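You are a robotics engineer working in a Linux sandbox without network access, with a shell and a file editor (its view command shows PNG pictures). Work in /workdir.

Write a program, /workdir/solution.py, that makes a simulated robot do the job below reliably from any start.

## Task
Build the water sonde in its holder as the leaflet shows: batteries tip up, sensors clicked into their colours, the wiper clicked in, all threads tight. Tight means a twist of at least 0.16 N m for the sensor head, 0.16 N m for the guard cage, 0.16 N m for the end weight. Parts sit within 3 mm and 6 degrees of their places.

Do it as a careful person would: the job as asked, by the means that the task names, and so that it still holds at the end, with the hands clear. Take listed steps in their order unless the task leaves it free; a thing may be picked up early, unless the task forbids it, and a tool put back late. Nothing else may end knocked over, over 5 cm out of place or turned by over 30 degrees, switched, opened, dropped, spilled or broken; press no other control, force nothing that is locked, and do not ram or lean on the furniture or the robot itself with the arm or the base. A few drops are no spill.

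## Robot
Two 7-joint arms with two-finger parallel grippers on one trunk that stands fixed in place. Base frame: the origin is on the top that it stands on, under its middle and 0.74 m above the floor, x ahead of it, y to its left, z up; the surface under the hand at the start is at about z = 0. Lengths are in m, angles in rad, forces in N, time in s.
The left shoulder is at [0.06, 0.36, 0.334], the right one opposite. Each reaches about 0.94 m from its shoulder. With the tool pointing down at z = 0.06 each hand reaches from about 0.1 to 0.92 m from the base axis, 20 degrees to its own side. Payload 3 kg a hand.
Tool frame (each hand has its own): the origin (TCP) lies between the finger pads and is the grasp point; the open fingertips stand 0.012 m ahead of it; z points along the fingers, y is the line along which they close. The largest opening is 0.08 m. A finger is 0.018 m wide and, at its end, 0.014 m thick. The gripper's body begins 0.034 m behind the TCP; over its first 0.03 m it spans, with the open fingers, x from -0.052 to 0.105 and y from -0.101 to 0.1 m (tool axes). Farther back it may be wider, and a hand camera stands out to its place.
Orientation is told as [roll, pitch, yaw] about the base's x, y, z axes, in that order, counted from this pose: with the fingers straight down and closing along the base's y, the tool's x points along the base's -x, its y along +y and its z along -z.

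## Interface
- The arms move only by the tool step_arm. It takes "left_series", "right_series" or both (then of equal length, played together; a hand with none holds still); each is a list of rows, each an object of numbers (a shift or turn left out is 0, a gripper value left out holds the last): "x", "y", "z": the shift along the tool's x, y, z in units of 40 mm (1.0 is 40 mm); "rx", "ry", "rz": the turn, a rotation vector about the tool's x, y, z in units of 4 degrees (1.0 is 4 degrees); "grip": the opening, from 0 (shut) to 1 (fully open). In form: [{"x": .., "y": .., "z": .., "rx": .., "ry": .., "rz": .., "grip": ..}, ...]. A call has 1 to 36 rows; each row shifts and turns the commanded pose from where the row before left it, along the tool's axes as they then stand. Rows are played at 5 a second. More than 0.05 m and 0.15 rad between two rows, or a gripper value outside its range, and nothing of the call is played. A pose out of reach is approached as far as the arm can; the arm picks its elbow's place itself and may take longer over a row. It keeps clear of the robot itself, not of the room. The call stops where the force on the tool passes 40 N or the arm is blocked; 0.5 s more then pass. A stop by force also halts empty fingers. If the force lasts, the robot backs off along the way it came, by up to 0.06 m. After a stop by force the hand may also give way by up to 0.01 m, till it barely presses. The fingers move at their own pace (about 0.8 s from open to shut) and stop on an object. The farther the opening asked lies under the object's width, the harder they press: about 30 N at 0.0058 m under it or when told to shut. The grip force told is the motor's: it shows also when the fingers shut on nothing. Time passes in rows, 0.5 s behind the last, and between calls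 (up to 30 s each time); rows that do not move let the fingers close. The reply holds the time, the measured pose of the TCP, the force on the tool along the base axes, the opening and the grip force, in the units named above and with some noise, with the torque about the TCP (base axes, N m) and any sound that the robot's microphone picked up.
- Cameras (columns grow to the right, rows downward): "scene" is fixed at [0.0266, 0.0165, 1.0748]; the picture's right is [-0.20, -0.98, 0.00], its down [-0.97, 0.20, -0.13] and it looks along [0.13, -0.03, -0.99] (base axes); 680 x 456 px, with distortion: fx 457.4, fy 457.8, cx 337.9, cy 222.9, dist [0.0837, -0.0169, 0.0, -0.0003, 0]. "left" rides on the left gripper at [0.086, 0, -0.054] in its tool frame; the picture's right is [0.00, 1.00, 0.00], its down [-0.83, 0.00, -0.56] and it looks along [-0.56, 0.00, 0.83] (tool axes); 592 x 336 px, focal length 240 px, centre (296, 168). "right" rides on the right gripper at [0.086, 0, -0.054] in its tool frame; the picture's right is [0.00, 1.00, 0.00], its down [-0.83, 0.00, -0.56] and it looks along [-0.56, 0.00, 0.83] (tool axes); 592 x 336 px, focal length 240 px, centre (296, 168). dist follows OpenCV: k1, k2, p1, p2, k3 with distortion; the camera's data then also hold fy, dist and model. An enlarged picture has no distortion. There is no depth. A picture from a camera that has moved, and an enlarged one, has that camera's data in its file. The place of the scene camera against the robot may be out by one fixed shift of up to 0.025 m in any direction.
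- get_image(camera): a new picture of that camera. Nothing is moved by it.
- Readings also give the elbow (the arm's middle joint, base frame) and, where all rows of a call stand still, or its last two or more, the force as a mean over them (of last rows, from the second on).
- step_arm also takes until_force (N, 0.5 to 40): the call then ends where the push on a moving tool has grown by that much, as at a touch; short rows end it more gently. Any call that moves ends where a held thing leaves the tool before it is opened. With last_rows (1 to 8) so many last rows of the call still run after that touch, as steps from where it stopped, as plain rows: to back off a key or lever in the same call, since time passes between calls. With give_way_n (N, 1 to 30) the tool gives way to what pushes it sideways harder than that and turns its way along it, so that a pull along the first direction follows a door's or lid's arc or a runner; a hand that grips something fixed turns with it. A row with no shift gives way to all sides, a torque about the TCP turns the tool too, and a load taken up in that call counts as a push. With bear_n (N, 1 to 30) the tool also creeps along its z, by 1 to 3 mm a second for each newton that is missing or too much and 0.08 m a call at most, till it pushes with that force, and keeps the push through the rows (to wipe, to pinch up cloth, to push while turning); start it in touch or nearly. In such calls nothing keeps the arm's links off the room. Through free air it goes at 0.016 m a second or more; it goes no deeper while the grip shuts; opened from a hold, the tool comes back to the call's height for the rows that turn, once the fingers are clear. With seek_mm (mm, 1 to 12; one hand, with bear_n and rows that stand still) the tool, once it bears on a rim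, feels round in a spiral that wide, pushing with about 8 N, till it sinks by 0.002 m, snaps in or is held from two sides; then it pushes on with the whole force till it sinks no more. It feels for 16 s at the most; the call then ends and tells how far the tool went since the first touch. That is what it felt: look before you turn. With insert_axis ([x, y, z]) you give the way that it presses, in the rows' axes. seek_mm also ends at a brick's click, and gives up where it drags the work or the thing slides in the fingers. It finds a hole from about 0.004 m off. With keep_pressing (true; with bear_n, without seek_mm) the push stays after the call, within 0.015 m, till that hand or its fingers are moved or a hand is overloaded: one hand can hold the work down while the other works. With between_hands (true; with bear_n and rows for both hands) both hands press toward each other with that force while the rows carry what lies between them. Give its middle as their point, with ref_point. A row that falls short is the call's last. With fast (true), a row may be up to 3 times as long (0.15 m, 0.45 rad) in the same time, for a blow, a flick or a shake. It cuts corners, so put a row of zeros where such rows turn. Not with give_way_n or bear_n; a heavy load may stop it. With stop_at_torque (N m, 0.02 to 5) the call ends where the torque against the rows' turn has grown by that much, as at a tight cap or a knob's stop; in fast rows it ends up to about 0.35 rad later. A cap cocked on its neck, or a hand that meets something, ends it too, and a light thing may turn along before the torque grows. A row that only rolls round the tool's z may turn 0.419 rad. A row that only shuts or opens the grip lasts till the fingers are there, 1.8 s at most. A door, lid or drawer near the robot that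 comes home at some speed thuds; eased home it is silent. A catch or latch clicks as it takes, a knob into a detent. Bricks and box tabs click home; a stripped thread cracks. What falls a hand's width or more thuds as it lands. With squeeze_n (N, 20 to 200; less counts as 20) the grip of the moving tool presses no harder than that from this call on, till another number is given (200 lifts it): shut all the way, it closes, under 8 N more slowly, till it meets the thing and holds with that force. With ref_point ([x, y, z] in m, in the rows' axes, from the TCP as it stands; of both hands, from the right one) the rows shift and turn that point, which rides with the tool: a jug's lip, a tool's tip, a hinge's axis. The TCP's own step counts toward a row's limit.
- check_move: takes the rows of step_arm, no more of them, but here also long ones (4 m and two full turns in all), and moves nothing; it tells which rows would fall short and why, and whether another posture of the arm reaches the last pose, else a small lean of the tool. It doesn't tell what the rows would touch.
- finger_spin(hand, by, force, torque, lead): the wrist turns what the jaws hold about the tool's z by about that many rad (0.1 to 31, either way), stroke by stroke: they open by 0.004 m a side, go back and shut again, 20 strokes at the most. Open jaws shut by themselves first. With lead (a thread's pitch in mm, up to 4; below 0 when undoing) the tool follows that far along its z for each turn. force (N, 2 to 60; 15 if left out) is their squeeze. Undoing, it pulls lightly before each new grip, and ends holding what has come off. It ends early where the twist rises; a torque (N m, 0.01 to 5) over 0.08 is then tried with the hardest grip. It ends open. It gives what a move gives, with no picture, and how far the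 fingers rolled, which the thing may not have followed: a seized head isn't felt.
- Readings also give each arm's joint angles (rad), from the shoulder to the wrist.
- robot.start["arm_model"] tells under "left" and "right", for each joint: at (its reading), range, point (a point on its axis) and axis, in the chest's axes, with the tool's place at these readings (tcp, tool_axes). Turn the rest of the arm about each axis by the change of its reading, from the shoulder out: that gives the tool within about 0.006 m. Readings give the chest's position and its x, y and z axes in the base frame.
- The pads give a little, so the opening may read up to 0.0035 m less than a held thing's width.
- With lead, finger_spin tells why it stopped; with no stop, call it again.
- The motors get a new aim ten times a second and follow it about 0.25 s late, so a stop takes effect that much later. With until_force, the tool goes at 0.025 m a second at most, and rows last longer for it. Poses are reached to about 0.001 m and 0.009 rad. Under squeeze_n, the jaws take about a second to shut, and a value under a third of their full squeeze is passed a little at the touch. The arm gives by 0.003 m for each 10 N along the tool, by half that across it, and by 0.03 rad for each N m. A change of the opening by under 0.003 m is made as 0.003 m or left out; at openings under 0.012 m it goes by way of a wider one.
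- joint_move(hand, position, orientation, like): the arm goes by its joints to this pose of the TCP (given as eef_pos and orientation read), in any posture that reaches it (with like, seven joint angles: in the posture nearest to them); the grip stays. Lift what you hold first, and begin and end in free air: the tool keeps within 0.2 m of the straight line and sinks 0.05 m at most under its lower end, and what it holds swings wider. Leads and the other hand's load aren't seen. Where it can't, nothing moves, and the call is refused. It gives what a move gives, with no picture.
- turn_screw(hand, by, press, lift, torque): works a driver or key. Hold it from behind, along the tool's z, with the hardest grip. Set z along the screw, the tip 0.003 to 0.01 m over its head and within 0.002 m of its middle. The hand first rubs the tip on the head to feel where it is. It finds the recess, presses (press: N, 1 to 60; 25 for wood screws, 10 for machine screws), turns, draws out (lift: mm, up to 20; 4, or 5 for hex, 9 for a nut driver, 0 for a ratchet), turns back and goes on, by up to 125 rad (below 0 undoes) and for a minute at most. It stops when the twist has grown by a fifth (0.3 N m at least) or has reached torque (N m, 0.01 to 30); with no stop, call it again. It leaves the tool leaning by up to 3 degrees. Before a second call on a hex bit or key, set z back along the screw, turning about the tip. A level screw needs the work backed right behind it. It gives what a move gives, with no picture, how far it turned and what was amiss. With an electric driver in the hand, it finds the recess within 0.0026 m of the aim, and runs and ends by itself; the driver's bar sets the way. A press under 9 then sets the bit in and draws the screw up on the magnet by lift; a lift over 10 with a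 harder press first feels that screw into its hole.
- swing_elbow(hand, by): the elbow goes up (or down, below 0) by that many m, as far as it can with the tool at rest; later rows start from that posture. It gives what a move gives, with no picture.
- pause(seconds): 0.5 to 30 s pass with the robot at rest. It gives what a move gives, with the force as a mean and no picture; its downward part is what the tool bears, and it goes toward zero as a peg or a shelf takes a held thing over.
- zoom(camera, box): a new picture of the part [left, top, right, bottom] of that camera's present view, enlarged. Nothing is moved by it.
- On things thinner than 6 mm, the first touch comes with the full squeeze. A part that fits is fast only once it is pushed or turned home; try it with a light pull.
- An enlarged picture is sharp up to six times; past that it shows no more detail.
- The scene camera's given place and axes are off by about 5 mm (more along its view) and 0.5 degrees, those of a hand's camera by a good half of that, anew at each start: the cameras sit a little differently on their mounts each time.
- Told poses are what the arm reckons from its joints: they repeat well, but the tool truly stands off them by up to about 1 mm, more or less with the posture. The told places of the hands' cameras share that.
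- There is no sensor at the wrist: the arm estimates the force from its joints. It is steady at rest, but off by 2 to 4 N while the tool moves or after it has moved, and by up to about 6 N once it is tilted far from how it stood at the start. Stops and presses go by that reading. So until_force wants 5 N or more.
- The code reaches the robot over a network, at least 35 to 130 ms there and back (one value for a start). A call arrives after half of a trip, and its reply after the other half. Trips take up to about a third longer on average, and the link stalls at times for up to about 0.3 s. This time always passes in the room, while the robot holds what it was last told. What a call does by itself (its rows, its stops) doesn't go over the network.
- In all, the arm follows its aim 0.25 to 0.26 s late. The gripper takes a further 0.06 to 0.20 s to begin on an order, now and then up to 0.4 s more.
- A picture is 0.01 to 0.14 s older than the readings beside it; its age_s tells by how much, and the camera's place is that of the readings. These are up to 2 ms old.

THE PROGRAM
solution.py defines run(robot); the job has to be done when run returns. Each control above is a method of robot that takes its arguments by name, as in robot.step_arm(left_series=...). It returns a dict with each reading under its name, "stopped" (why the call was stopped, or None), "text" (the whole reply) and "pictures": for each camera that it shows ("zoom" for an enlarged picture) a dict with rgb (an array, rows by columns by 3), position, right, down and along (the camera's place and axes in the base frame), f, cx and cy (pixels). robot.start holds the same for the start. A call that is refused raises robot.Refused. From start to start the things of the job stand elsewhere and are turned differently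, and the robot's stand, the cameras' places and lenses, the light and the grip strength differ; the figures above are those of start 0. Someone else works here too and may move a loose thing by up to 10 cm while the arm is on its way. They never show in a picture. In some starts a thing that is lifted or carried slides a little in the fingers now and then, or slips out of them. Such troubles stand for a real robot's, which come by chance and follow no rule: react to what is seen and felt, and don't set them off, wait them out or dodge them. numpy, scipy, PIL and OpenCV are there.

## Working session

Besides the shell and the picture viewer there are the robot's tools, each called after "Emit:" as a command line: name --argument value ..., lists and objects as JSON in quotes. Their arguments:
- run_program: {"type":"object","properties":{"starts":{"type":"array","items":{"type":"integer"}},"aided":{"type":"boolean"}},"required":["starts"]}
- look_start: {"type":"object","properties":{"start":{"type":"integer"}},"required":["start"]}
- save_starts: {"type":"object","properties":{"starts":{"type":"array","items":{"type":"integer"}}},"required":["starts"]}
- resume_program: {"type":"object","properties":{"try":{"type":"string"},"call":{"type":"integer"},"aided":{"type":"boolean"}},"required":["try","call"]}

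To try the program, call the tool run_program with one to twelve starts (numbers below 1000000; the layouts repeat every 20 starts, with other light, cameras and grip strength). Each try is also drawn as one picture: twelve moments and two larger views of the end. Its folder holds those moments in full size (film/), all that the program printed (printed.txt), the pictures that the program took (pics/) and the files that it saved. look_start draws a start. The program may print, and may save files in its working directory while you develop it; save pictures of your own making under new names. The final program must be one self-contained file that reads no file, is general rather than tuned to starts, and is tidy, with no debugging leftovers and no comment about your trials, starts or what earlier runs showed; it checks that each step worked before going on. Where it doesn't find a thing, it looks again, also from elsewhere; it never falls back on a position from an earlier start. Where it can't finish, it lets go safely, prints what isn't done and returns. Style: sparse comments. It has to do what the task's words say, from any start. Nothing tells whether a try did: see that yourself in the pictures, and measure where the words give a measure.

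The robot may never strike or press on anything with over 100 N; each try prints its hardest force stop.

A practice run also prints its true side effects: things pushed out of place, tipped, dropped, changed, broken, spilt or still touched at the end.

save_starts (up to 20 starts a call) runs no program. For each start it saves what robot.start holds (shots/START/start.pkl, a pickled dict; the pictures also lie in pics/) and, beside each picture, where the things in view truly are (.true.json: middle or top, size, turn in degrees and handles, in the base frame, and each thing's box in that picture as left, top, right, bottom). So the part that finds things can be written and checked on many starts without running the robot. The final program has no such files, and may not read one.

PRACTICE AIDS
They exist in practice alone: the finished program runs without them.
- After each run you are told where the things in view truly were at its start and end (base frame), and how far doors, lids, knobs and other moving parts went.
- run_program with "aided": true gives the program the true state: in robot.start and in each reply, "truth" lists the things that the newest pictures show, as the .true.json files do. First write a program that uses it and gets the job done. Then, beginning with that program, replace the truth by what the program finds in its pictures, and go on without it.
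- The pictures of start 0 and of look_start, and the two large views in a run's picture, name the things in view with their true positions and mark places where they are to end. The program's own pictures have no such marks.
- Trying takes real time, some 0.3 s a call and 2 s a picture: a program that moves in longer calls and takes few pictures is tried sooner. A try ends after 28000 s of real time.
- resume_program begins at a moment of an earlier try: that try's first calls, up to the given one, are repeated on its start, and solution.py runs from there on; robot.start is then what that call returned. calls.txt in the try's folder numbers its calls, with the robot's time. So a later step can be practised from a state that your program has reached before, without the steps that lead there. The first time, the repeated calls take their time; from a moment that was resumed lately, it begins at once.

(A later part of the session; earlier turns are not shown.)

```bash
cd /workdir && cat src/a_base.py src/b_shapes.py src/c_vision.py
```

```text
"""Builds the water sonde in its holder. Lengths are in m unless a table says mm."""
import copy
import itertools
from contextlib import contextmanager, suppress
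from dataclasses import dataclass, replace
from functools import cached_property

import cv2
import numpy as np
from scipy.sparse.csgraph import dijkstra
from scipy.spatial import cKDTree
from scipy.spatial.transform import Rotation

MM = 0.001
X, Y, Z = np.eye(3)
DOWN = np.diag([-1.0, 1.0, -1.0])
HANDS = ("left", "right")


class Trouble(Exception):
    """A step did not work; it may be tried again."""


def unit(v):
    return v / np.maximum(np.linalg.norm(v, axis=-1, keepdims=True), 1e-12)


def norm(v):
    return float(np.linalg.norm(v))


def turn(vector):
    return Rotation.from_rotvec(vector).as_matrix()


def rotvec(matrix):
    return Rotation.from_matrix(matrix).as_rotvec()


def angle(a, b):
    return float(np.arccos(np.clip(unit(a) @ unit(b), -1, 1)))


def swing(a, b):
    """The shortest turn that takes direction a to direction b."""
    axis = np.cross(a, b)
    if norm(axis) < 1e-9:
        axis = np.cross(a, X if abs(a[0]) < 0.9 else Y)
    return turn(unit(axis) * angle(a, b))


def circle(count, start=0.0):
    t = start + np.arange(count) * 2 * np.pi / count
    return np.stack([np.cos(t), np.sin(t), 0 * t], 1)


class Pose:
    """A place p and axes r (columns)."""

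    def __init__(self, p, r=None):
        self.p = np.array(p, float)
        self.r = np.eye(3) if r is None else np.array(r, float)

    def __matmul__(self, other):
        return Pose(self.p + self.r @ other.p, self.r @ other.r)

    def __call__(self, points):
        return np.asarray(points) @ self.r.T + self.p

    def inverse(self):
        return Pose(-self.p @ self.r, self.r.T)

    def local(self, points):
        return (np.asarray(points) - self.p) @ self.r

    def moved(self, shift):
        return Pose(self.p + shift, self.r)

    def turned(self, rotation, about):
        return Pose(about + rotation @ (self.p - about), rotation @ self.r)

    @property
    def axis(self):
        return self.r[:, 2]

    @property
    def yaw(self):
        return float(np.arctan2(self.r[1, 0], self.r[0, 0]))


def upright(p, yaw=0.0):
    return Pose(p, turn(Z * yaw))


def from_above(p, yaw):
    return Pose(p, turn(Z * yaw) @ DOWN)


# ---------------------------------------------------------------- shapes

class Drum:
    """A cylinder along z, in mm. With no height it is a mark on a face."""

    def __init__(self, low, high, radius, colour, at=(0, 0, 0), sharp=True):
        self.mark, self.colour, self.sharp = high == low, colour, sharp
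        self.centre = np.array([at[0], at[1], (low + high) / 2]) * MM
        self.half = np.array([radius, radius, (high - low) / 2 + (0.1 / radius if self.mark else 0)]) * MM

    def span(self, eye, rays, shrink):
        """Where each ray enters and leaves."""
        eye, (radius, _, half) = eye - self.centre, self.half - shrink
        a = rays[:, 0] ** 2 + rays[:, 1] ** 2
        b = rays[:, :2] @ eye[:2]
        square = b * b - a * (eye[:2] @ eye[:2] - radius ** 2)
        root = np.sqrt(np.maximum(square, 0))
        middle, spread = -eye[2] / rays[:, 2], half / abs(rays[:, 2])
        return np.maximum((-b - root) / a, middle - spread), np.minimum((-b + root) / a, middle + spread)

    def edges(self, eye):
        """Points on the rims and flanks as seen from the eye, and the edges' directions."""
        eye, (radius, _, half) = eye - self.centre, self.half
        bearing = np.arctan2(eye[1], eye[0])
        ring = circle(int(np.clip(radius / MM * 3, 16, 48)), bearing)
        points = [ring * radius + Z * z for z in ([half] if self.mark else [-half, half])]
        along = [np.cross(Z, ring)] * len(points)
        if not self.mark:
            heights = np.linspace(-half, half, int(np.clip(half / MM, 6, 16)))[1:-1, None] * Z
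            for side in (-1, 1):
                flank = circle(1, bearing + side * np.arccos(min(1, radius / max(norm(eye[:2]), 1e-9))))
                points.append(flank * radius + heights)
                along.append(np.tile(Z, (len(heights), 1)))
        return np.vstack(points) + self.centre, np.vstack(along)

    def skin(self, step):
        radius, _, half = self.half
        points = [circle(int(max(8, 6.3 * radius / step))) * radius + Z * z for z in spaced(-half, half, step)]
        for r in spaced(0, radius, step)[:-1]:
            points += [circle(1 + int(6.3 * r / step)) * r + Z * z for z in (-half, half)]
        return np.vstack(points) + self.centre


class Box:
    """A box between two corners, in mm."""
    mark = False

    def __init__(self, low, high, colour, sharp=True):
        self.centre = (np.array(low) + high) / 2 * MM
        self.half = abs(np.array(high) - low) / 2 * MM
        self.colour, self.sharp = colour, sharp

    def span(self, eye, rays, shrink):
        middle, spread = (self.centre - eye) / rays, (self.half - shrink) / abs(rays)
        return (middle - spread).max(1), (middle + spread).min(1)

    def edges(self, eye):
        points, along = [], []
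        for k, direction in enumerate(np.eye(3)):
            run = np.linspace(-0.75, 0.75, int(np.clip(self.half[k] / MM / 2, 2, 14)))[:, None] * direction
            for corner in itertools.product((-1.0, 1.0), repeat=2):
                points.append(self.centre + self.half * (np.insert(corner, k, 0) + run))
                along.append(np.tile(direction, (len(run), 1)))
        return np.vstack(points), np.vstack(along)

    def skin(self, step):
        points = np.stack(np.meshgrid(*[spaced(-h, h, step) for h in self.half]), -1).reshape(-1, 3)
        return points[(abs(points) > self.half - 1e-9).any(1)] + self.centre


def spaced(low, high, step):
    return np.linspace(low, high, 1 + int(np.ceil(abs(high - low) / step)))


def cast(solids, eye, rays, shrink=0.0):
    """How far each ray gets, and the index of the solid that it meets (-1 for none)."""
    rays = np.where(abs(rays) < 1e-9, 1e-9, rays)
    depth, index = np.full(len(rays), np.inf), np.full(len(rays), -1)
    for k, solid in enumerate(solids):
        near, far = solid.span(eye, rays, shrink)
        hit = (near < far) & (near > 0) & (near < depth)
        depth[hit], index[hit] = near[hit], k
    return depth, index


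@dataclass(eq=False)
class Kind:
    """A sort of thing. Its frame stands in its foot, with z along it. Figures in mm."""
    solids: list
    length: float
    cue: str                 # the colour that a search starts from
    period: float = 0.0      # turn about z after which it looks the same; 0: round
    grip: float = 0.0        # where the TCP is when it is held from its top
    sides: tuple = ()        # where it can be held when it lies
    lying: tuple = ()        # heights of its axis at foot and top when it lies
    stands: tuple = (1,)     # 1: it can stand on its foot, -1: on its top

    def __post_init__(self):
        self.length, self.grip = self.length * MM, self.grip * MM
        self.bodies = [s for s in self.solids if not s.mark]
        self.skin = np.vstack([s.skin(0.006 if s.half.max() < 0.045 else 0.01) for s in self.bodies])
        self.middle = Z * self.length / 2
        self.size = float(np.linalg.norm(self.skin - self.middle, axis=1).max())
        self.step = float(np.clip(max(min(s.half[:2].max() for s in self.bodies[:2]) / 4.5, self.size / 18), 0.003, 0.009))

    def width(self, low, high):
        """The largest diameter between two heights."""
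        drums = [s for s in self.bodies if isinstance(s, Drum)]
        return 2 * max([s.half[0] for s in drums if abs(s.centre[2] - (low + high) / 2) < s.half[2] + abs(high - low) / 2],
                       default=0.0)


def sensor(colour, length):
    solids = [Drum(0, 10.5, 3.8, "any"), Drum(10.5, 26, 6, "black"), Drum(26, length, 6, colour),
              Drum(length, length, 3.3, "any", sharp=False)]
    return Kind(solids, length, colour, grip=length - 4, sides=(19,), lying=(6, 6), stands=())


SENSOR_COLOURS = ("red", "yellow", "green", "white")
CELL_HOLES, SENSOR_HOLES = circle(4) * 15.4, circle(4) * 16.6

HOLDER = Kind([Box((-49.1, -59.8, 0), (49.1, 59.8, 9.5), "grey")]
              + [Box((s * 26, -33.15, 9.5), (s * 33.15, 33.15, 20.85), "black") for s in (-1, 1)]
              + [Box((-33.15, s * 26, 9.5), (33.15, s * 33.15, 20.85), "black") for s in (-1, 1)], 21, "grey", np.pi)
HOUSING = Kind([Box((-24.15, -24.15, 0), (24.15, 24.15, 14.4), "black"), Drum(14.4, 62.7, 29, "blue"),
                Drum(62.7, 74, 25.75, "black"), Drum(74, 74, 4.55, "black")]
               + [Drum(74, 74, 7.3, "black", at) for at in CELL_HOLES],
               74, "blue", np.pi / 2, grip=54, sides=(28,), lying=(29, 29), stands=(1, -1))
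CAPSULE = Kind([Drum(0, 52, 4, "orange"), Drum(52, 61, 6.9, "orange")],
               61, "orange", grip=61, sides=(16,), lying=(4, 7.3), stands=(-1,))
BATTERY = Kind([Drum(0, 36.4, 7, "green"), Drum(36.4, 49.2, 7, "white")],
               50, "green", grip=48, sides=(11,), lying=(7, 7), stands=(1, -1))
HEAD = Kind([Drum(0, 46.6, 29, "blue"), Drum(46.6, 58, 25.8, "black")]
            + [Drum(58, 58, 7.7, colour, at) for at, colour in zip(SENSOR_HOLES, SENSOR_COLOURS)]
            + [Drum(58, 58, 5, "black", at) for at in SENSOR_HOLES],
            58, "blue", 2 * np.pi, grip=40, sides=(12,), lying=(29, 29), stands=(1, -1))
SENSORS = [sensor(colour, length) for colour, length in zip(SENSOR_COLOURS, (53, 61, 69, 77))]
WIPER = Kind([Drum(0, 11, 3.76, "white"), Drum(11, 82, 5.08, "white"), Drum(82, 94, 6.7, "black"),
              Box((-22, -2.5, 82), (22, 2.5, 86), "black")] + [Box((s * 10, -2, 78), (s * 21, 2, 82), "yellow") for s in (-1, 1)],
             94, "black", np.pi, grip=95, sides=(40, 25, 55, 70, 12), lying=(4.8, 7), stands=(-1,))
CAGE = Kind([Drum(0, 18, 29, "black"), Drum(18, 80.5, 29, "any", sharp=False), Drum(80.5, 98.5, 29, "black")],
            98.5, "black", grip=94, sides=(10,), lying=(29, 29))
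WEIGHT = Kind([Drum(0, 7.7, 25.5, "any"), Drum(7.7, 17.7, 29.2, "any"), Drum(17.7, 17.7, 27, "white", sharp=False)],
              20, "white", grip=21.5, sides=(-5,), stands=(1, -1))
BLOCKS = [Kind([Box((-68, -48, 0), (68, 48, top), "any"), Box((-68, -48, top), (68, 48, top + 0.1), "plain", sharp=False)],
               top, "plain", np.pi) for top in (23, 29)]
HOLE_FLOOR = 5 * MM
LEAFLET = Kind([Box((0, -220, 0), (1, 220, 282), "white")], 282, "white")
LEAFLET_LEAN = turn(Y * np.radians(20))


# ---------------------------------------------------------------- pictures

# Mean and spread of red - green, blue - green and brightness, on a logit scale and counted from the mat's.
PALETTE = {"mat": ((0.0, 0.0, -0.1), (0.085, 0.075, 0.6)),
           "black": ((0.39, 0.36, -1.7), (0.14, 0.14, 0.65)),
           "grey": ((0.39, 0.31, 0.55), (0.11, 0.12, 0.7)),
           "blue": ((-0.35, 1.15, -1.1), (0.3, 0.35, 0.8)),
           "green": ((-0.68, -0.48, -1.1), (0.3, 0.25, 0.8)),
           "red": ((1.8, 0.29, -0.8), (0.55, 0.14, 0.8)),
           "yellow": ((0.58, -1.05, 0.0), (0.14, 0.5, 0.9)),
           "orange": ((1.35, -0.8, 0.05), (0.35, 0.35, 0.9))}
LOOKS = {**{name: k for k, name in enumerate(PALETTE)}, "white": 2, "plain": len(PALETTE), "any": -1}
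UNSURE = 0.25


class View:
    """A picture without distortion, with the place of its camera."""

    def __init__(self, rgb, eye, f, centre):
        self.rgb, self.eye, self.f, self.centre = rgb, eye, f, np.array(centre, float)
        self.size = np.array(rgb.shape[1::-1])
        self.hidden = np.zeros(rgb.shape[:2], np.uint8)
        self.hidden[[0, -1]] = self.hidden[:, [0, -1]] = 1
        self.screens = []

    @classmethod
    def of(cls, picture):
        axes = Rotation.from_matrix(np.array([picture["right"], picture["down"], picture["along"]]).T)
        return cls(picture["rgb"], Pose(picture["position"], axes.as_matrix()), picture["f"],
                   (picture["cx"] - 0.5, picture["cy"] - 0.5))

    def project(self, points):
        seen = self.eye.local(points)
        return seen[..., :2] / np.maximum(seen[..., 2:], 1e-3) * self.f + self.centre

    def rays(self, pixels):
        return np.insert((pixels - self.centre) / self.f, 2, 1, -1) @ self.eye.r.T

    def cells(self, places, offsets=np.zeros((1, 3))):
        """The flat index of the pixel on which each offset from each place falls."""
        x, y, z = np.float32(self.eye.local(places).T)[:, :, None] + np.float32((offsets @ self.eye.r).T)[:, None]
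        scale = np.float32(self.f) / np.maximum(z, np.float32(1e-3))
        column, row = (np.clip(a * scale + np.float32(c + 0.5), 0, np.float32(n - 1)).astype(np.int32)
                       for a, c, n in zip((x, y), self.centre, self.size))
        return row * np.int32(self.size[0]) + column

    def hide(self, points, grow=0.0):
        """Leave the outline of these points out of later searches."""
        points = points[self.eye.local(points)[:, 2] > 0.01]
        if len(points) > 2:
            hull = cv2.convexHull(np.clip(self.project(points), -9000, 9000).astype(np.int32))
            cv2.fillConvexPoly(self.hidden, hull, 1)
            width = 2 * grow * self.f / self.eye.local(points)[:, 2].mean()
            cv2.polylines(self.hidden, [hull], True, 1, max(1, int(width)))

    def without(self, outlines):
        """A twin of the view in which these are hidden as well."""
        twin = copy.copy(self)
        twin.odds, twin.tones, twin.hidden = self.odds, self.tones, self.hidden.copy()
        for points in outlines:
            twin.hide(points, 0.002)
        return twin

    @cached_property
    def tones(self):
        rgb = cv2.GaussianBlur(self.rgb.astype(np.float32), (0, 0), 0.8)
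        return np.log((rgb + 15) / (285 - rgb))

    @cached_property
    def odds(self):
        """For each pixel, how likely each of the looks is, from 0 to 255."""
        red, green, blue = self.tones.reshape(-1, 3).T
        marks = np.stack([red - green, blue - green, (red + green + blue) / 3])
        some = marks[:, ::23][:, self.hidden.ravel()[::23] == 0]
        mat = some[:, (some[0] < -0.15) & (some[1] < 0) & (abs(some[0] + some[1] + 0.85) < 0.45)]
        marks -= np.float32(np.median(mat, 1) if mat.size > 0.03 * some.size else [-0.39, -0.32, np.median(marks[2])])[:, None]
        fits = np.empty((len(PALETTE) + 1, marks.shape[1]), np.float32)
        for fit, (mean, spread) in zip(fits, PALETTE.values()):
            near = 1 / (1 + sum(((mark - m) / s) ** 2 for mark, m, s in zip(marks, mean, spread)) / 6)
            fit[:] = near * (near * near) ** 2
        fits[-1] = fits[LOOKS["black"]] + fits[LOOKS["grey"]]
        fits *= 255 / fits[:-1].sum(0)
        return fits.astype(np.uint8)


def table_view(tiles):
    """Joins pictures from one place into a view straight down, at a millimetre a pixel on the table."""
    eye, size = Pose(tiles[0].eye.p, np.array([-Y, -X, -Z]).T), (1100, 900)
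    whole = View(np.zeros((size[1], size[0], 3), np.uint8), eye, eye.p[2] / MM, (550, 860 - eye.p[0] / MM))
    whole.hidden[:] = 1
    corners = np.float32([[0, 0], [1, 0], [1, 1], [0, 1]]) * np.float32(size)
    for tile in tiles:
        warp = cv2.getPerspectiveTransform(np.float32(tile.project(eye.p + whole.rays(corners))), corners)
        inside = cv2.warpPerspective(1 - tile.hidden, warp, size, flags=cv2.INTER_NEAREST) > 0
        whole.rgb[inside] = cv2.warpPerspective(tile.rgb, warp, size)[inside]
        whole.hidden[inside] = 0
    whole.hidden[[0, -1]] = whole.hidden[:, [0, -1]] = 1
    return whole


# ---------------------------------------------------------------- finding things by their colours

class Stencil:
    """Sample points of a thing as one view would show it: their colours, and pairs that straddle its edges.

    What lies under the height cut is taken as hidden.
    """

    def __init__(self, view, kind, pose, step, cut):
        pixels = view.project(pose(kind.skin[::3]))
        pitch = step * view.f / max(view.eye.local(pose(kind.middle))[2], 0.03)
        low, high = pixels.min(0) - 3 * pitch, pixels.max(0) + 3 * pitch
        pitch = max(pitch, (high - low).max() / 110)
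        grid = np.stack(np.meshgrid(*[np.arange(a, b, pitch) for a, b in zip(low, high)]), -1)
        rays = view.rays(grid.reshape(-1, 2))
        depth, index = cast(kind.solids, pose.local(view.eye.p), rays @ pose.r)
        index[view.eye.p[2] + rays[:, 2] * depth < cut] = -1
        looks = np.array([LOOKS[s.colour] for s in kind.solids] + [-2])[index]
        rng = np.random.default_rng(0)

        def points(cells, at):
            return view.eye.p + rays[cells] * depth[at, None] - pose.p

        self.groups = []
        for look in np.unique(looks[looks >= 0]):
            cells = rng.permutation(np.flatnonzero(looks == look))
            self.groups.append((look, points(cells[:36], cells[:36]), (len(cells) / (looks >= 0).sum()) ** 0.7))
        number = np.arange(len(looks)).reshape(grid.shape[:2])
        a = np.concatenate([number[2:].ravel(), number[:, 2:].ravel()])
        b = np.concatenate([number[:-2].ravel(), number[:, :-2].ravel()])
        a, b = np.where(looks[a] > looks[b], [a, b], [b, a])
        straddle = rng.permutation(np.flatnonzero((looks[a] >= 0) & (looks[a] != looks[b])))[:60]
        self.pairs = points(a[straddle], a[straddle]), points(b[straddle], a[straddle])
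        self.around = (2 * self.pairs[1] - self.pairs[0])[index[b[straddle]] < 0]
        self.ground = [LOOKS["mat"]] + [LOOKS["plain"]] * (cut > 0)

    def scores(self, view, places, quick=False):
        """How well the thing fits at each place, from 0 to 1. A quick look skips places that lack a main colour."""
        hidden, tones = view.hidden.ravel(), view.tones.reshape(-1, 3)
        result, live = np.zeros(len(places)), np.arange(len(places))
        if not self.groups or len(self.pairs[0]) == 0:
            return result
        for count, least in ((5, 0.15), (16, 0.3)) if quick else ():
            for look, points, weight in self.groups:
                if weight > 0.3:
                    live = live[view.odds[look][view.cells(places[live], points[:count])].mean(1) > 255 * least]
        places, logs = places[live], 0.0
        for look, points, weight in self.groups:
            cells = view.cells(places, points)
            logs += weight * np.log(np.where(hidden[cells], UNSURE, view.odds[look][cells] / 255).mean(1) + 0.02)
        colour = np.exp(logs / sum(weight for _, _, weight in self.groups))
        inner, outer = (view.cells(places, points) for points in self.pairs)
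        change = abs(tones[inner] - tones[outer])
        contrast = np.minimum(np.maximum(np.maximum(change[..., 0], change[..., 1]), change[..., 2]) / 0.35, 1) ** 2
        contrast = np.where(hidden[inner] | hidden[outer], UNSURE, contrast).mean(1) + 0.02
        around = view.cells(places, self.around)
        ground = np.where(hidden[around], 0.6, sum(view.odds[look][around] / 255 for look in self.ground))
        result[live] = (colour * contrast) ** 0.6 * ((ground.sum(1) + 1) / (around.shape[1] + 1)) ** 0.35
        return result


def grid_round(middle, reach, step):
    line = np.arange(-np.ceil(reach / step), np.ceil(reach / step) + 1) * step
    grid = np.stack(np.broadcast_arrays(line[:, None], line, 0.0), -1).reshape(-1, 3)
    return middle + grid[np.linalg.norm(grid, axis=1) <= reach + step / 2]


def search(view, kind, poses, places, step, cut=-1.0, count=3):
    """The best fits as (score, pose): each pose is tried with its middle over each of the places."""
    far = max(norm(view.eye.p - places.mean(0)), 0.1)
    patches = np.unique(np.round((places[:, :2] - places[:, :2].mean(0)) / (0.3 * far)), axis=0, return_inverse=True)[1].ravel()
    found = []
    for patch in range(patches.max() + 1):
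        here = places[patches == patch]
        for pose in poses:
            feet = (here - pose.r @ kind.middle) * [1, 1, 0] + Z * pose.p[2]
            scores = Stencil(view, kind, Pose(feet.mean(0), pose.r), step * 0.6, cut).scores(view, feet, quick=True)
            for _ in range(min(count, 3)):
                best = scores.argmax()
                if scores[best] > 0.2:
                    found.append((scores[best], Pose(feet[best], pose.r)))
                scores[np.linalg.norm(feet - feet[best], axis=1) < 3 * step] = 0
    chosen = []
    for score, pose in sorted(found, key=lambda fit: -fit[0]):
        twins = [p for p in chosen if norm(p(kind.middle) - pose(kind.middle)) < 3 * step and angle(p.axis, pose.axis) < 1]
        if not twins and len(chosen) < count:
            chosen.append(pose)
    return sorted((polish(view, kind, pose, step, cut) for pose in chosen), key=lambda fit: -fit[0])


def polish(view, kind, pose, step, cut):
    turns = kind.period > 0 or abs(pose.axis[2]) < 0.9
    score = 0.0
    for part in (0.5, 0.25):
        fits = []
        for yaw in np.array([-1, 0, 1] if turns else [0]) * min(0.3, 1.2 * step / kind.size) * part:
            tried = pose.turned(turn(Z * yaw), pose(kind.middle))
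            feet = grid_round(tried.p, 2.3 * step * part, step * part)
            scores = Stencil(view, kind, tried, min(step * 0.45, 0.0025), cut).scores(view, feet)
            fits.append((scores.max(), Pose(feet[scores.argmax()], tried.r)))
        score, pose = max(fits, key=lambda fit: fit[0])
    return score, pose


# ---------------------------------------------------------------- measuring things by their edges

def outline(view, kind, pose):
    """Edge points of the thing that the view shows, in the thing's frame, and their directions."""
    eye = pose.local(view.eye.p)
    edges = [solid.edges(eye) for solid in kind.solids if solid.sharp]
    points, along = (np.vstack(part) for part in zip(*edges))
    seen = cast(kind.bodies, eye, points - eye, 0.25 * MM)[0] >= 1
    for solids, place in view.screens:
        seen &= cast(solids, place.local(view.eye.p), (pose(points) - view.eye.p) @ place.r, -0.7 * MM)[0] >= 1
    pixels = view.project(pose(points))
    seen &= ((pixels > 5) & (pixels < view.size - 6)).all(1)
    return points[seen], along[seen]


def edge_offsets(view, points, along, reach):
    """For each point: the edge's normal in the picture (per mm), how far off the edge is (mm), and its weight."""
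    pixels = view.project(points)
    scale = view.f * MM / view.eye.local(points)[:, 2]
    normals = unit(view.project(points + 1e-4 * along) - pixels)[:, ::-1] * [1, -1]
    span = np.ceil(reach * scale.mean())
    steps = np.arange(-span - 1.5, span + 2, 0.5)
    spots = (pixels[:, None] + steps[:, None] * normals[:, None]).astype(np.float32)
    profile = cv2.remap(view.tones, spots[..., 0], spots[..., 1], cv2.INTER_LINEAR, borderMode=cv2.BORDER_REPLICATE)
    slope = np.linalg.norm(profile[:, 2:] - profile[:, :-2], axis=2)
    peaks = (slope[:, 1:-1] >= slope[:, :-2]) & (slope[:, 1:-1] >= slope[:, 2:])
    k = (peaks * slope[:, 1:-1] * np.exp(-0.5 * (steps[2:-2] / span) ** 2)).argmax(1) + 1
    i = np.arange(len(k))
    before, top, after = slope[i, k - 1], slope[i, k], slope[i, k + 1]
    offsets = steps[k + 1] + 0.25 * (before - after) / np.minimum(before - 2 * top + after, -1e-6)
    return normals / scale[:, None], offsets / scale, peaks[i, k - 1] * np.minimum(top / 0.16, 1) ** 2


def fit_edges(views, kind, pose, slack, frame=None, reach=3.0, mount_slack=None):
    """Fits a thing's edges; slack tells how far it may shift (mm) and turn (degrees) along the frame's axes.

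    Returns the pose, the share of its edges that were found there and, with mount_slack, the cameras' common error.
    """
    slack = np.concatenate([slack, np.zeros(6) if mount_slack is None else mount_slack]) * np.repeat([MM, np.pi / 180] * 2, 3)
    free = np.flatnonzero(slack)
    eyes, state, share = [view.eye for view in views], np.zeros(12), 0.0
    frame = frame or Pose(pose(kind.middle))

    def apply(x):
        for view, eye in zip(views, eyes):
            view.eye = eye @ Pose(x[6:9], turn(x[9:]))
        return pose.turned(turn(frame.r @ x[3:6]), frame.p).moved(frame.r @ x[:3])

    for span in (reach, reach * 0.7, max(reach * 0.4, 1.0), 0.8, 0.6, 0.6):
        rows, offsets, weights = [], [], []
        for view in views:
            placed = apply(state)
            points, along = outline(view, kind, placed)
            if len(points) > 3:
                pixels = view.project(placed(points))
                normals, offset, weight = edge_offsets(view, placed(points), along @ placed.r.T, span)
                shifts = [view.project(apply(state + 1e-3 * slack * np.eye(12)[k])(points)) - pixels for k in free]
                rows.append((np.array(shifts) * normals).sum(2).T / 1e-3)
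                offsets.append(offset)
                weights.append(weight)
        if not rows:
            break
        rows, offsets, weights, change = np.vstack(rows), np.hstack(offsets), np.hstack(weights), np.zeros(len(free))
        for _ in range(6):
            w = weights / (1 + ((offsets - rows @ change) / (0.3 * span)) ** 2) ** 2 / 0.5 ** 2
            change = np.linalg.solve(rows.T @ (rows * w[:, None]) + np.eye(len(free)),
                                     rows.T @ (w * offsets) - state[free] / slack[free])
        state[free] += change * slack[free]
        share = float((np.sqrt(weights) * (abs(offsets - rows @ change) < 0.35)).mean())
    return apply(state), share, Pose(state[6:9], turn(state[9:]))
```

```bash
cd /workdir && cat src/d_arm.py
```

```text
# ---------------------------------------------------------------- the arms' geometry

class Chain:
    """Kinematics of one arm, for many postures at once."""

    def __init__(self, model, chest):
        self.at = np.array(model["at"])
        self.low, self.high = np.array(model["range"]).T
        self.points, self.axes = np.array(model["point"]) + chest, unit(np.array(model["axis"]))
        self.tcp = np.array(model["tcp"]) + chest
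        self.tool = Rotation.from_matrix(np.array(model["tool_axes"]).T).as_matrix()
        self.crosses = np.array([np.cross(np.eye(3), axis) for axis in self.axes])
        self.shoulder = self.points[0]

    def forward(self, q):
        """The tool's place and axes, and each joint's point and axis."""
        change = np.atleast_2d(q) - self.at
        r, shift = np.eye(3)[None], np.zeros((len(change), 3))
        points, axes = np.empty((2, len(change), 7, 3))
        for j, cross in enumerate(self.crosses):
            points[:, j], axes[:, j] = r @ self.points[j] + shift, r @ self.axes[j]
            t = change[:, j, None, None]
            r = r @ (np.eye(3) + np.sin(t) * cross + (1 - np.cos(t)) * (cross @ cross))
            shift = points[:, j] - r @ self.points[j]
        return r @ self.tcp + shift, r @ self.tool, points, axes

    def pose(self, q):
        p, r, _, _ = self.forward(q)
        return Pose(p[0], r[0])

    def solve(self, poses, q, rounds=8, wrap=False):
        """Postures near q for these poses, and which of them are sound."""
        goal_p, goal_r = np.array([pose.p for pose in poses]), np.array([pose.r for pose in poses])
        q = np.array(np.broadcast_to(q, (len(poses), 7)))
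        low, high = self.low + 0.02, self.high - 0.02
        for _ in range(rounds):
            p, r, points, axes = self.forward(q)
            error = np.hstack([goal_p - p, 0.4 * rotvec(goal_r @ r.transpose(0, 2, 1))])
            rates = np.concatenate([np.cross(axes, p[:, None] - points), 0.4 * axes], 2)
            step = (rates @ np.linalg.solve(rates.transpose(0, 2, 1) @ rates + 1e-4 * np.eye(6), error[..., None]))[..., 0]
            q += step / np.maximum(abs(step).max(1, keepdims=True) / 0.5, 1)
            q[:, :6] = np.clip(q[:, :6], low[:6], high[:6])
        if wrap:
            middle = (low[6] + high[6]) / 2
            q[:, 6] = (q[:, 6] - middle + np.pi) % (2 * np.pi) - np.pi + middle
        return q, (np.linalg.norm(error, axis=1) < 1e-3) & (self.room(q) > 0.06)

    def room(self, q):
        return np.minimum(q - self.low, self.high - q).min(-1)

    def postures(self, poses, swivels=(0.0, 0.7, -0.7, 1.4, -1.4)):
        """Sound postures for the poses with the elbow in several places, and the index of each one's pose."""
        index = np.repeat(np.arange(len(poses)), len(swivels))
        swivel = np.tile(swivels, len(poses))
        wrist = np.array([pose(-0.2 * Z) for pose in poses])[index] - self.shoulder
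        q = np.tile([0.0, 0.3, 0.0, 2.2, 0.0, 0.7, 0.0], (len(index), 1))
        q[:, 0], q[:, 2] = np.arctan2(wrist[:, 1], wrist[:, 0]) * self.axes[0, 2] - 0.8 * swivel, swivel
        _, r, _, axes = self.forward(q)
        goal = np.array([pose.r[:, 1] for pose in poses])[index]
        q[:, 6] = np.arctan2((np.cross(r[:, :, 1], goal) * axes[:, 6]).sum(1), (r[:, :, 1] * goal).sum(1))
        q, sound = self.solve([poses[k] for k in index], q, 14, wrap=True)
        return q[sound], index[sound]

    def strain(self, q):
        """A cost for awkward postures."""
        return 0.25 * abs(q[..., 2]) + 0.15 * abs(q[..., 4]) + 4 * np.maximum(0.3 - self.room(q), 0)

    def balls(self, q):
        """The tool's place and axes, and the centres of the balls that enclose the links."""
        p, r, points, axes = self.forward(q)
        upper, elbow, wrist, last, along = points[:, 2], points[:, 3], points[:, 4], points[:, 6], r[:, :, 2]
        fore = axes[:, 4] * np.sign(((wrist - elbow) * axes[:, 4]).sum(1, keepdims=True))
        centres = [points[:, 0] + (upper - points[:, 0]) * t for t in (0.4, 0.6, 0.8)]
        centres += [elbow + axes[:, 3] * t for t in (-0.06, 0, 0.06)]
        centres += [wrist - fore * t for t in (0.31, 0.25, 0.19)]
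        centres += [wrist - fore * t + axes[:, 5] * s for t in (0.13, 0.07) for s in (-0.06, 0, 0.06)]
        centres += [wrist + axes[:, 5] * s for s in (-0.065, 0, 0.065)]
        centres += [last - along * t for t in (0.15, 0.11, 0.07, 0.035)]
        return p, r, np.stack(centres, 1)


BALL_RADII = np.array([72] * 3 + [68] * 3 + [66] * 3 + [48] * 6 + [58] * 3 + [52, 52, 50, 50]) * MM
FOREARM, OPEN = 9, 0.08
HAND_BODY = [Box((-32, -102, -150), (32, 102, -34), "any"), Box((-53, -22, -80), (0, 22, -34), "any"),
             Box((0, -25, -110), (106, 25, -34), "any")]
POST = [Drum(0, 45, 51, "any"), Drum(45, 90, 42, "any"), Box((-90, -29, 88), (77, 29, 110), "any"),
        Drum(110, 780, 15, "any"), Box((-20, -50, 690), (50, 50, 780), "any")]
ARM_BASE = [Drum(0, 150, 78, "any"), Box((-160, -100, 0), (0, 100, 140), "any"), Drum(150, 250, 70, "any")]


def hand_solids(opening):
    half = opening / 2 / MM
    fingers = [Box((-9, s * half, -8), (9, s * (half + 14), 12), "any") for s in (-1, 1)]
    fingers += [Box((-10, s * (half + 3), -26), (10, s * (half + 25), -8), "any") for s in (-1, 1)]
    return fingers + [Box((-12, -half - 30, -34), (12, half + 30, -26), "any")] + HAND_BODY


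def skin_of(solids, step):
    return np.vstack([solid.skin(step) for solid in solids])


def ball_skins(centres, radii):
    k = np.arange(60) + 0.5
    z = 1 - k / 30
    sphere = np.stack([np.sqrt(1 - z * z) * np.cos(2.4 * k), np.sqrt(1 - z * z) * np.sin(2.4 * k), z], 1)
    return centres[:, None] + np.reshape(radii, (-1, 1, 1)) * sphere


def hand_slack(p, r, opening, points):
    """For each tool pose, the least room between the hand and the points, beyond what each piece must keep."""
    solids = hand_solids(opening)
    centres, halves = (np.float32([getattr(s, name) for s in solids]) for name in ("centre", "half"))
    keep = np.array([0.001] * 4 + [0.003] + [0.006] * len(HAND_BODY))
    slack = np.full(len(p), 0.06)
    for at in range(0, len(p), 12):
        here = slice(at, at + 12)
        near = points[((points > p[here].min(0) - 0.19) & (points < p[here].max(0) + 0.19)).all(1)]
        if len(near):
            local = np.float32(r[here].transpose(0, 2, 1) @ (near[None] - p[here, None]).transpose(0, 2, 1))
            for centre, half, margin in zip(centres, halves, keep):
                out = np.maximum(abs(local - centre[:, None]) - half[:, None], 0)
                slack[here] = np.minimum(slack[here], np.sqrt((out * out).sum(1).min(1)) - margin)
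    return slack


class Obstacles:
    """What one arm has to keep clear of, as points."""

    def __init__(self, chain, points):
        base = np.vstack([skin_of(ARM_BASE, 0.02), Drum(260, 400, 100, "any").skin(0.02)]) + chain.shoulder * [1, 1, 0]
        self.chain, self.points = chain, np.vstack([points, base])
        self.others, self.all = cKDTree(points), cKDTree(self.points)

    def slack(self, q, opening, load=None, floor=0.0):
        """For each posture, the room to spare; below 0 it is too close. The load is in the tool's frame."""
        p, r, balls = self.chain.balls(q)
        gaps = np.hstack([self.others.query(balls[:, :FOREARM], distance_upper_bound=0.15)[0],
                          self.all.query(balls[:, FOREARM:], distance_upper_bound=0.15)[0]])
        slack = (np.minimum(gaps, balls[:, :, 2]) - BALL_RADII).min(1) - 0.008
        low = skin_of(hand_solids(opening), 1.0)
        if load is not None:
            carried = p[:, None] + load @ r.transpose(0, 2, 1)
            slack = np.minimum(slack, self.all.query(carried, distance_upper_bound=0.07)[0].min(1) - 0.005)
            low = np.vstack([low, load])
        heights = (p[:, 2, None] + r[:, 2] @ low.T).min(1) - floor
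        slack = np.minimum(slack, np.where(heights < 0, heights, np.inf))
        live = slack > -0.005
        slack[live] = np.minimum(slack[live], hand_slack(p[live], r[live], opening, self.points))
        return slack

    def follow(self, q, ways, opening, load=None):
        """Takes each posture through its way, a list of poses. Returns the last postures and the least slacks."""
        slack, q = np.full(len(q), np.inf), np.array(q)
        for poses in zip(*ways):
            live = np.flatnonzero(slack > 0)
            if len(live):
                q[live], sound = self.chain.solve([poses[k] for k in live], q[live], 5)
                slack[live] = np.minimum(slack[live], np.where(sound, self.slack(q[live], opening, load), -1))
        return q, slack

    def stops(self, start, goal, tight):
        """Postures worth passing through between these two."""
        nodes, shifts = [], [Z * rise for rise in (0.05, 0.12, 0.22)]
        shifts += [0.07 * side + Z * rise for side in circle(6) for rise in (0.03, 0.16)] * tight
        for q in (start, goal, (start + goal) / 2):
            shifted, sound = self.chain.solve([self.chain.pose(q).moved(shift) for shift in shifts], q, 10)
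            nodes += list(shifted[sound])
        for first, roll in itertools.product(np.linspace(start[0], goal[0], 4), (start[6], goal[6])):
            nodes += [np.array([first, lean, 0, bend, 0, np.pi - lean - bend, roll]) for lean, bend in ((-0.55, 2.45), (-0.1, 2.0))]
        return np.array(nodes)

    def route(self, start, goal, opening, load, banned=()):
        """Postures from start to goal between which the joints can move evenly, or None. Wide berths come first."""
        chain, both = self.chain, np.array([start, goal])
        ends, end_slacks = chain.forward(both)[0], self.slack(both, opening, load)
        solid = np.vstack([skin_of(hand_solids(opening), 1.0)] + ([] if load is None else [load]))
        floor = min([0.09] + [chain.pose(q)(solid)[:, 2].min() - 0.012 for q in both])

        def free(q, growth, berth):
            apart = np.linalg.norm(chain.forward(q)[0][:, None] - ends, axis=2)
            return self.slack(q, opening, load, floor) >= np.minimum((end_slacks + growth * apart).min(1), berth) - 0.003

        def passable(a, b, *rule):
            t = np.linspace(0, 1, 3 + int((abs(b - a) * [14, 14, 10, 12, 6, 6, 4]).max() * 1.6))[:, None]
            q = a + (b - a) * t
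            p = chain.forward(q)[0]
            if np.linalg.norm(p - p[0] - (p[-1] - p[0]) * t, axis=1).max() > 0.17 or p[:, 2].min() < p[[0, -1], 2].min() - 0.04:
                return False
            return all(free(q[k::3], *rule).all() for k in (1, 2, 0))

        for tight, rule in ((False, (0.15, 0.025)), (True, (0.08, 0.015)), (True, (0.0, 0.004))):
            nodes = self.stops(start, goal, tight)
            nodes = np.vstack([both, nodes[free(nodes, *rule)]])
            costs = abs(nodes[:, None] - nodes).max(2) + 0.7
            for a, b in banned:
                costs[np.ix_(abs(nodes - a).max(1) < 0.1, abs(nodes - b).max(1) < 0.1)] = np.inf
            checked = set()
            for _ in range(200):
                total, before = dijkstra(costs, indices=0, return_predecessors=True)
                if not np.isfinite(total[1]):
                    break
                way = [1]
                while way[0] != 0:
                    way.insert(0, before[way[0]])
                for leg in zip(way, way[1:]):
                    if leg not in checked and not passable(nodes[leg[0]], nodes[leg[1]], *rule):
                        costs[leg] = np.inf
                        break
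                    checked.add(leg)
                else:
                    return list(nodes[way[1:]])
        return None


# ---------------------------------------------------------------- driving an arm

class Slipped(Trouble):
    """The held part is gone."""


class Refused(Trouble):
    """The robot would not make a move."""


class Arm:
    def __init__(self, link, name):
        self.link, self.name = link, name
        self.chain = Chain(link.model[name], np.array(link.readings["chest position"]))
        self.aim = self.pose
        self.mount = Pose(np.zeros(3))
        self.part = self.way = None
        self.dead_ends = []      # postures to which no route was found

    def reading(self, what):
        return np.array(self.link.readings[f"{self.name}_{what}"], float)

    @property
    def pose(self):
        return Pose(self.reading("eef_pos"), Rotation.from_euler("xyz", self.reading("orientation")).as_matrix() @ DOWN)

    @property
    def q(self):
        return self.reading("joint angles")

    @property
    def width(self):
        return float(self.reading("width"))

    @property
    def load(self):
        return None if self.part is None else self.part.hold(self.part.kind.skin[::3])

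    def skin(self, q=None, opening=None):
        """Points on the arm, the hand and what it holds."""
        p, r, balls = self.chain.balls(self.q if q is None else q)
        axis = self.chain.forward(self.q if q is None else q)[3][0, 1]
        centres = np.vstack([balls[0], self.chain.shoulder + np.outer([-0.06, 0, 0.06], axis)])
        solids = hand_solids(self.width if opening is None else opening)
        hand = [skin_of(solids[:5], 0.005), skin_of(solids[5:], 0.012)] + ([] if self.part is None else [self.load])
        return np.vstack([ball_skins(centres, np.append(BALL_RADII, [0.07] * 3)).reshape(-1, 3),
                          skin_of(ARM_BASE, 0.02) + self.chain.shoulder * [1, 1, 0], Pose(p[0], r[0])(np.vstack(hand))])

    def command(self, control, aim, **arguments):
        """Runs a control that moves this arm and keeps track of the commanded pose."""
        reply = self.link.call(control, **arguments)
        pose = self.pose
        free = norm(self.reading("force")) < 7
        astray = free and (norm(pose.p - aim.p) > 0.003 or norm(rotvec(pose.r.T @ aim.r)) > 0.03)
        self.aim = pose if reply["stopped"] or "bear_n" in arguments or astray else aim
        for arm in self.link.arms:
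            if arm.part is not None and ("left the tool" in (reply["stopped"] or "") or arm.width < 0.004):
                part = arm.disown()
                part.lose(upset=True)
                raise Slipped(f"the {part.name} left the {arm.name} hand")
        return reply

    def disown(self):
        part, self.part = self.part, None
        part.pose, part.hold = self.pose @ part.hold, None
        return part

    def rows(self, rows, aim=None, **options):
        return self.command("step_arm", aim or self.aim, **{self.name + "_series": rows}, **options)

    def move(self, goal, step=0.02, rest=0, **options):
        """Goes straight to a pose. Returns the last reply."""
        whole = rotvec(self.aim.r.T @ goal.r)
        count = max(1, int(np.ceil(max(norm(goal.p - self.aim.p) / step, norm(whole) / 0.12))))
        shift, spin = (goal.p - self.aim.p) / count, turn(whole / count)
        for done in range(0, count, 33):
            aim, rows = self.aim, []
            for _ in range(min(33, count - done)):
                row = np.append(shift @ aim.r / 0.04, np.degrees(whole / count) / 4)
                rows.append(dict(zip(("x", "y", "z", "rx", "ry", "rz"), row.tolist())))
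                aim = Pose(aim.p + shift, aim.r @ spin)
            reply = self.rows(rows + [{"x": 0.0}] * rest, aim, **options)
            if reply["stopped"]:
                break
        return reply

    def go(self, goal, step=0.02, **options):
        """Goes straight to a pose through free air."""
        for _ in range(2):
            reply = self.move(goal, step, **options)
            if norm(self.pose.p - goal.p) < 0.004:
                return
            if norm(self.reading("force")) > 8:
                break
        raise Trouble(f"the {self.name} hand did not get there: {reply['stopped'] or 'out of reach'}")

    def settle(self, goal):
        """Trims the place to a fraction of a millimetre."""
        for _ in range(3):
            error = goal.p - self.pose.p
            if norm(error - goal.axis * (error @ goal.axis)) < 0.0004 and norm(error) < 0.001:
                break
            self.move(self.aim.moved(0.8 * error))

    def roll(self, by, **options):
        count = int(np.ceil(abs(by) / 0.3))
        return self.rows([{"rz": float(np.degrees(by / count) / 4)}] * count, self.aim @ upright(0 * Z, by), **options)

    def close(self, squeeze=200):
        self.rows([{"grip": 0.0}] + [{"x": 0.0}] * 2, squeeze_n=squeeze)

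    def open(self, opening):
        for _ in range(3):
            if abs(self.width - opening) < 0.0025:
                return
            self.rows([{"grip": float(np.clip(opening / OPEN, 0, 1))}, {"x": 0.0}], squeeze_n=200)
        raise Trouble(f"the {self.name} fingers are stuck")

    def swing_to(self, q):
        goal = self.chain.pose(q)
        reply = self.command("joint_move", goal, hand=self.name, position=goal.p.tolist(), like=q.tolist(),
                             orientation=Rotation.from_matrix(goal.r @ DOWN).as_euler("xyz").tolist())
        if norm(self.pose.p - goal.p) > 0.01:
            raise Trouble(f"the {self.name} arm was stopped: {reply['stopped']}")

    def look(self, points):
        """A picture from the hand's camera, enlarged round these points."""
        whole = self.link.hand_view(self.name, self.pose)
        pixels = np.clip(whole.project(points), 0, whole.size)
        low, high = pixels.min(0) - 8, pixels.max(0) + 8
        half = whole.size / 2 * np.clip(((high - low) / whole.size).max(), 0.2, 1)
        middle = np.clip((low + high) / 2, half, whole.size - half)
        return self.zoom(np.append(middle - half, middle + half))

    def zoom(self, box):
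        reply = self.link.call("zoom", camera=self.name, box=np.round(box).astype(int).tolist())
        return self.view_of(reply["pictures"]["zoom"])

    def view_of(self, picture):
        view = View.of(picture)
        view.eye = view.eye @ self.mount
        fingers = hand_solids(self.width)[:5]
        view.screens.append((fingers, self.pose))
        for solid in fingers[:4]:
            view.hide(self.pose(solid.skin(1.0)), 0.002)
        return view


class Link:
    """The robot's controls and its latest readings."""

    def __init__(self, robot):
        self.robot, self.readings, self.sounds = robot, robot.start, ""
        self.model = robot.start["arm_model"]
        self.cameras = {name: View.of(robot.start["pictures"][name]) for name in HANDS}
        self.arms = [Arm(self, name) for name in HANDS]
        self.mounts = {arm.name: arm.pose.inverse() @ self.cameras[arm.name].eye for arm in self.arms}

    def call(self, control, **arguments):
        try:
            reply = getattr(self.robot, control)(**arguments)
        except self.robot.Refused as refusal:
            raise Refused(str(refusal)) from None
        if "left_eef_pos" in reply:
            self.readings = reply
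            self.sounds += str(reply.get("heard") or "")
        return reply

    def hand_view(self, name, pose):
        """The geometry of a hand camera's view with the tool at that pose."""
        first = self.cameras[name]
        return View(first.rgb, pose @ self.mounts[name], first.f, first.centre)
```

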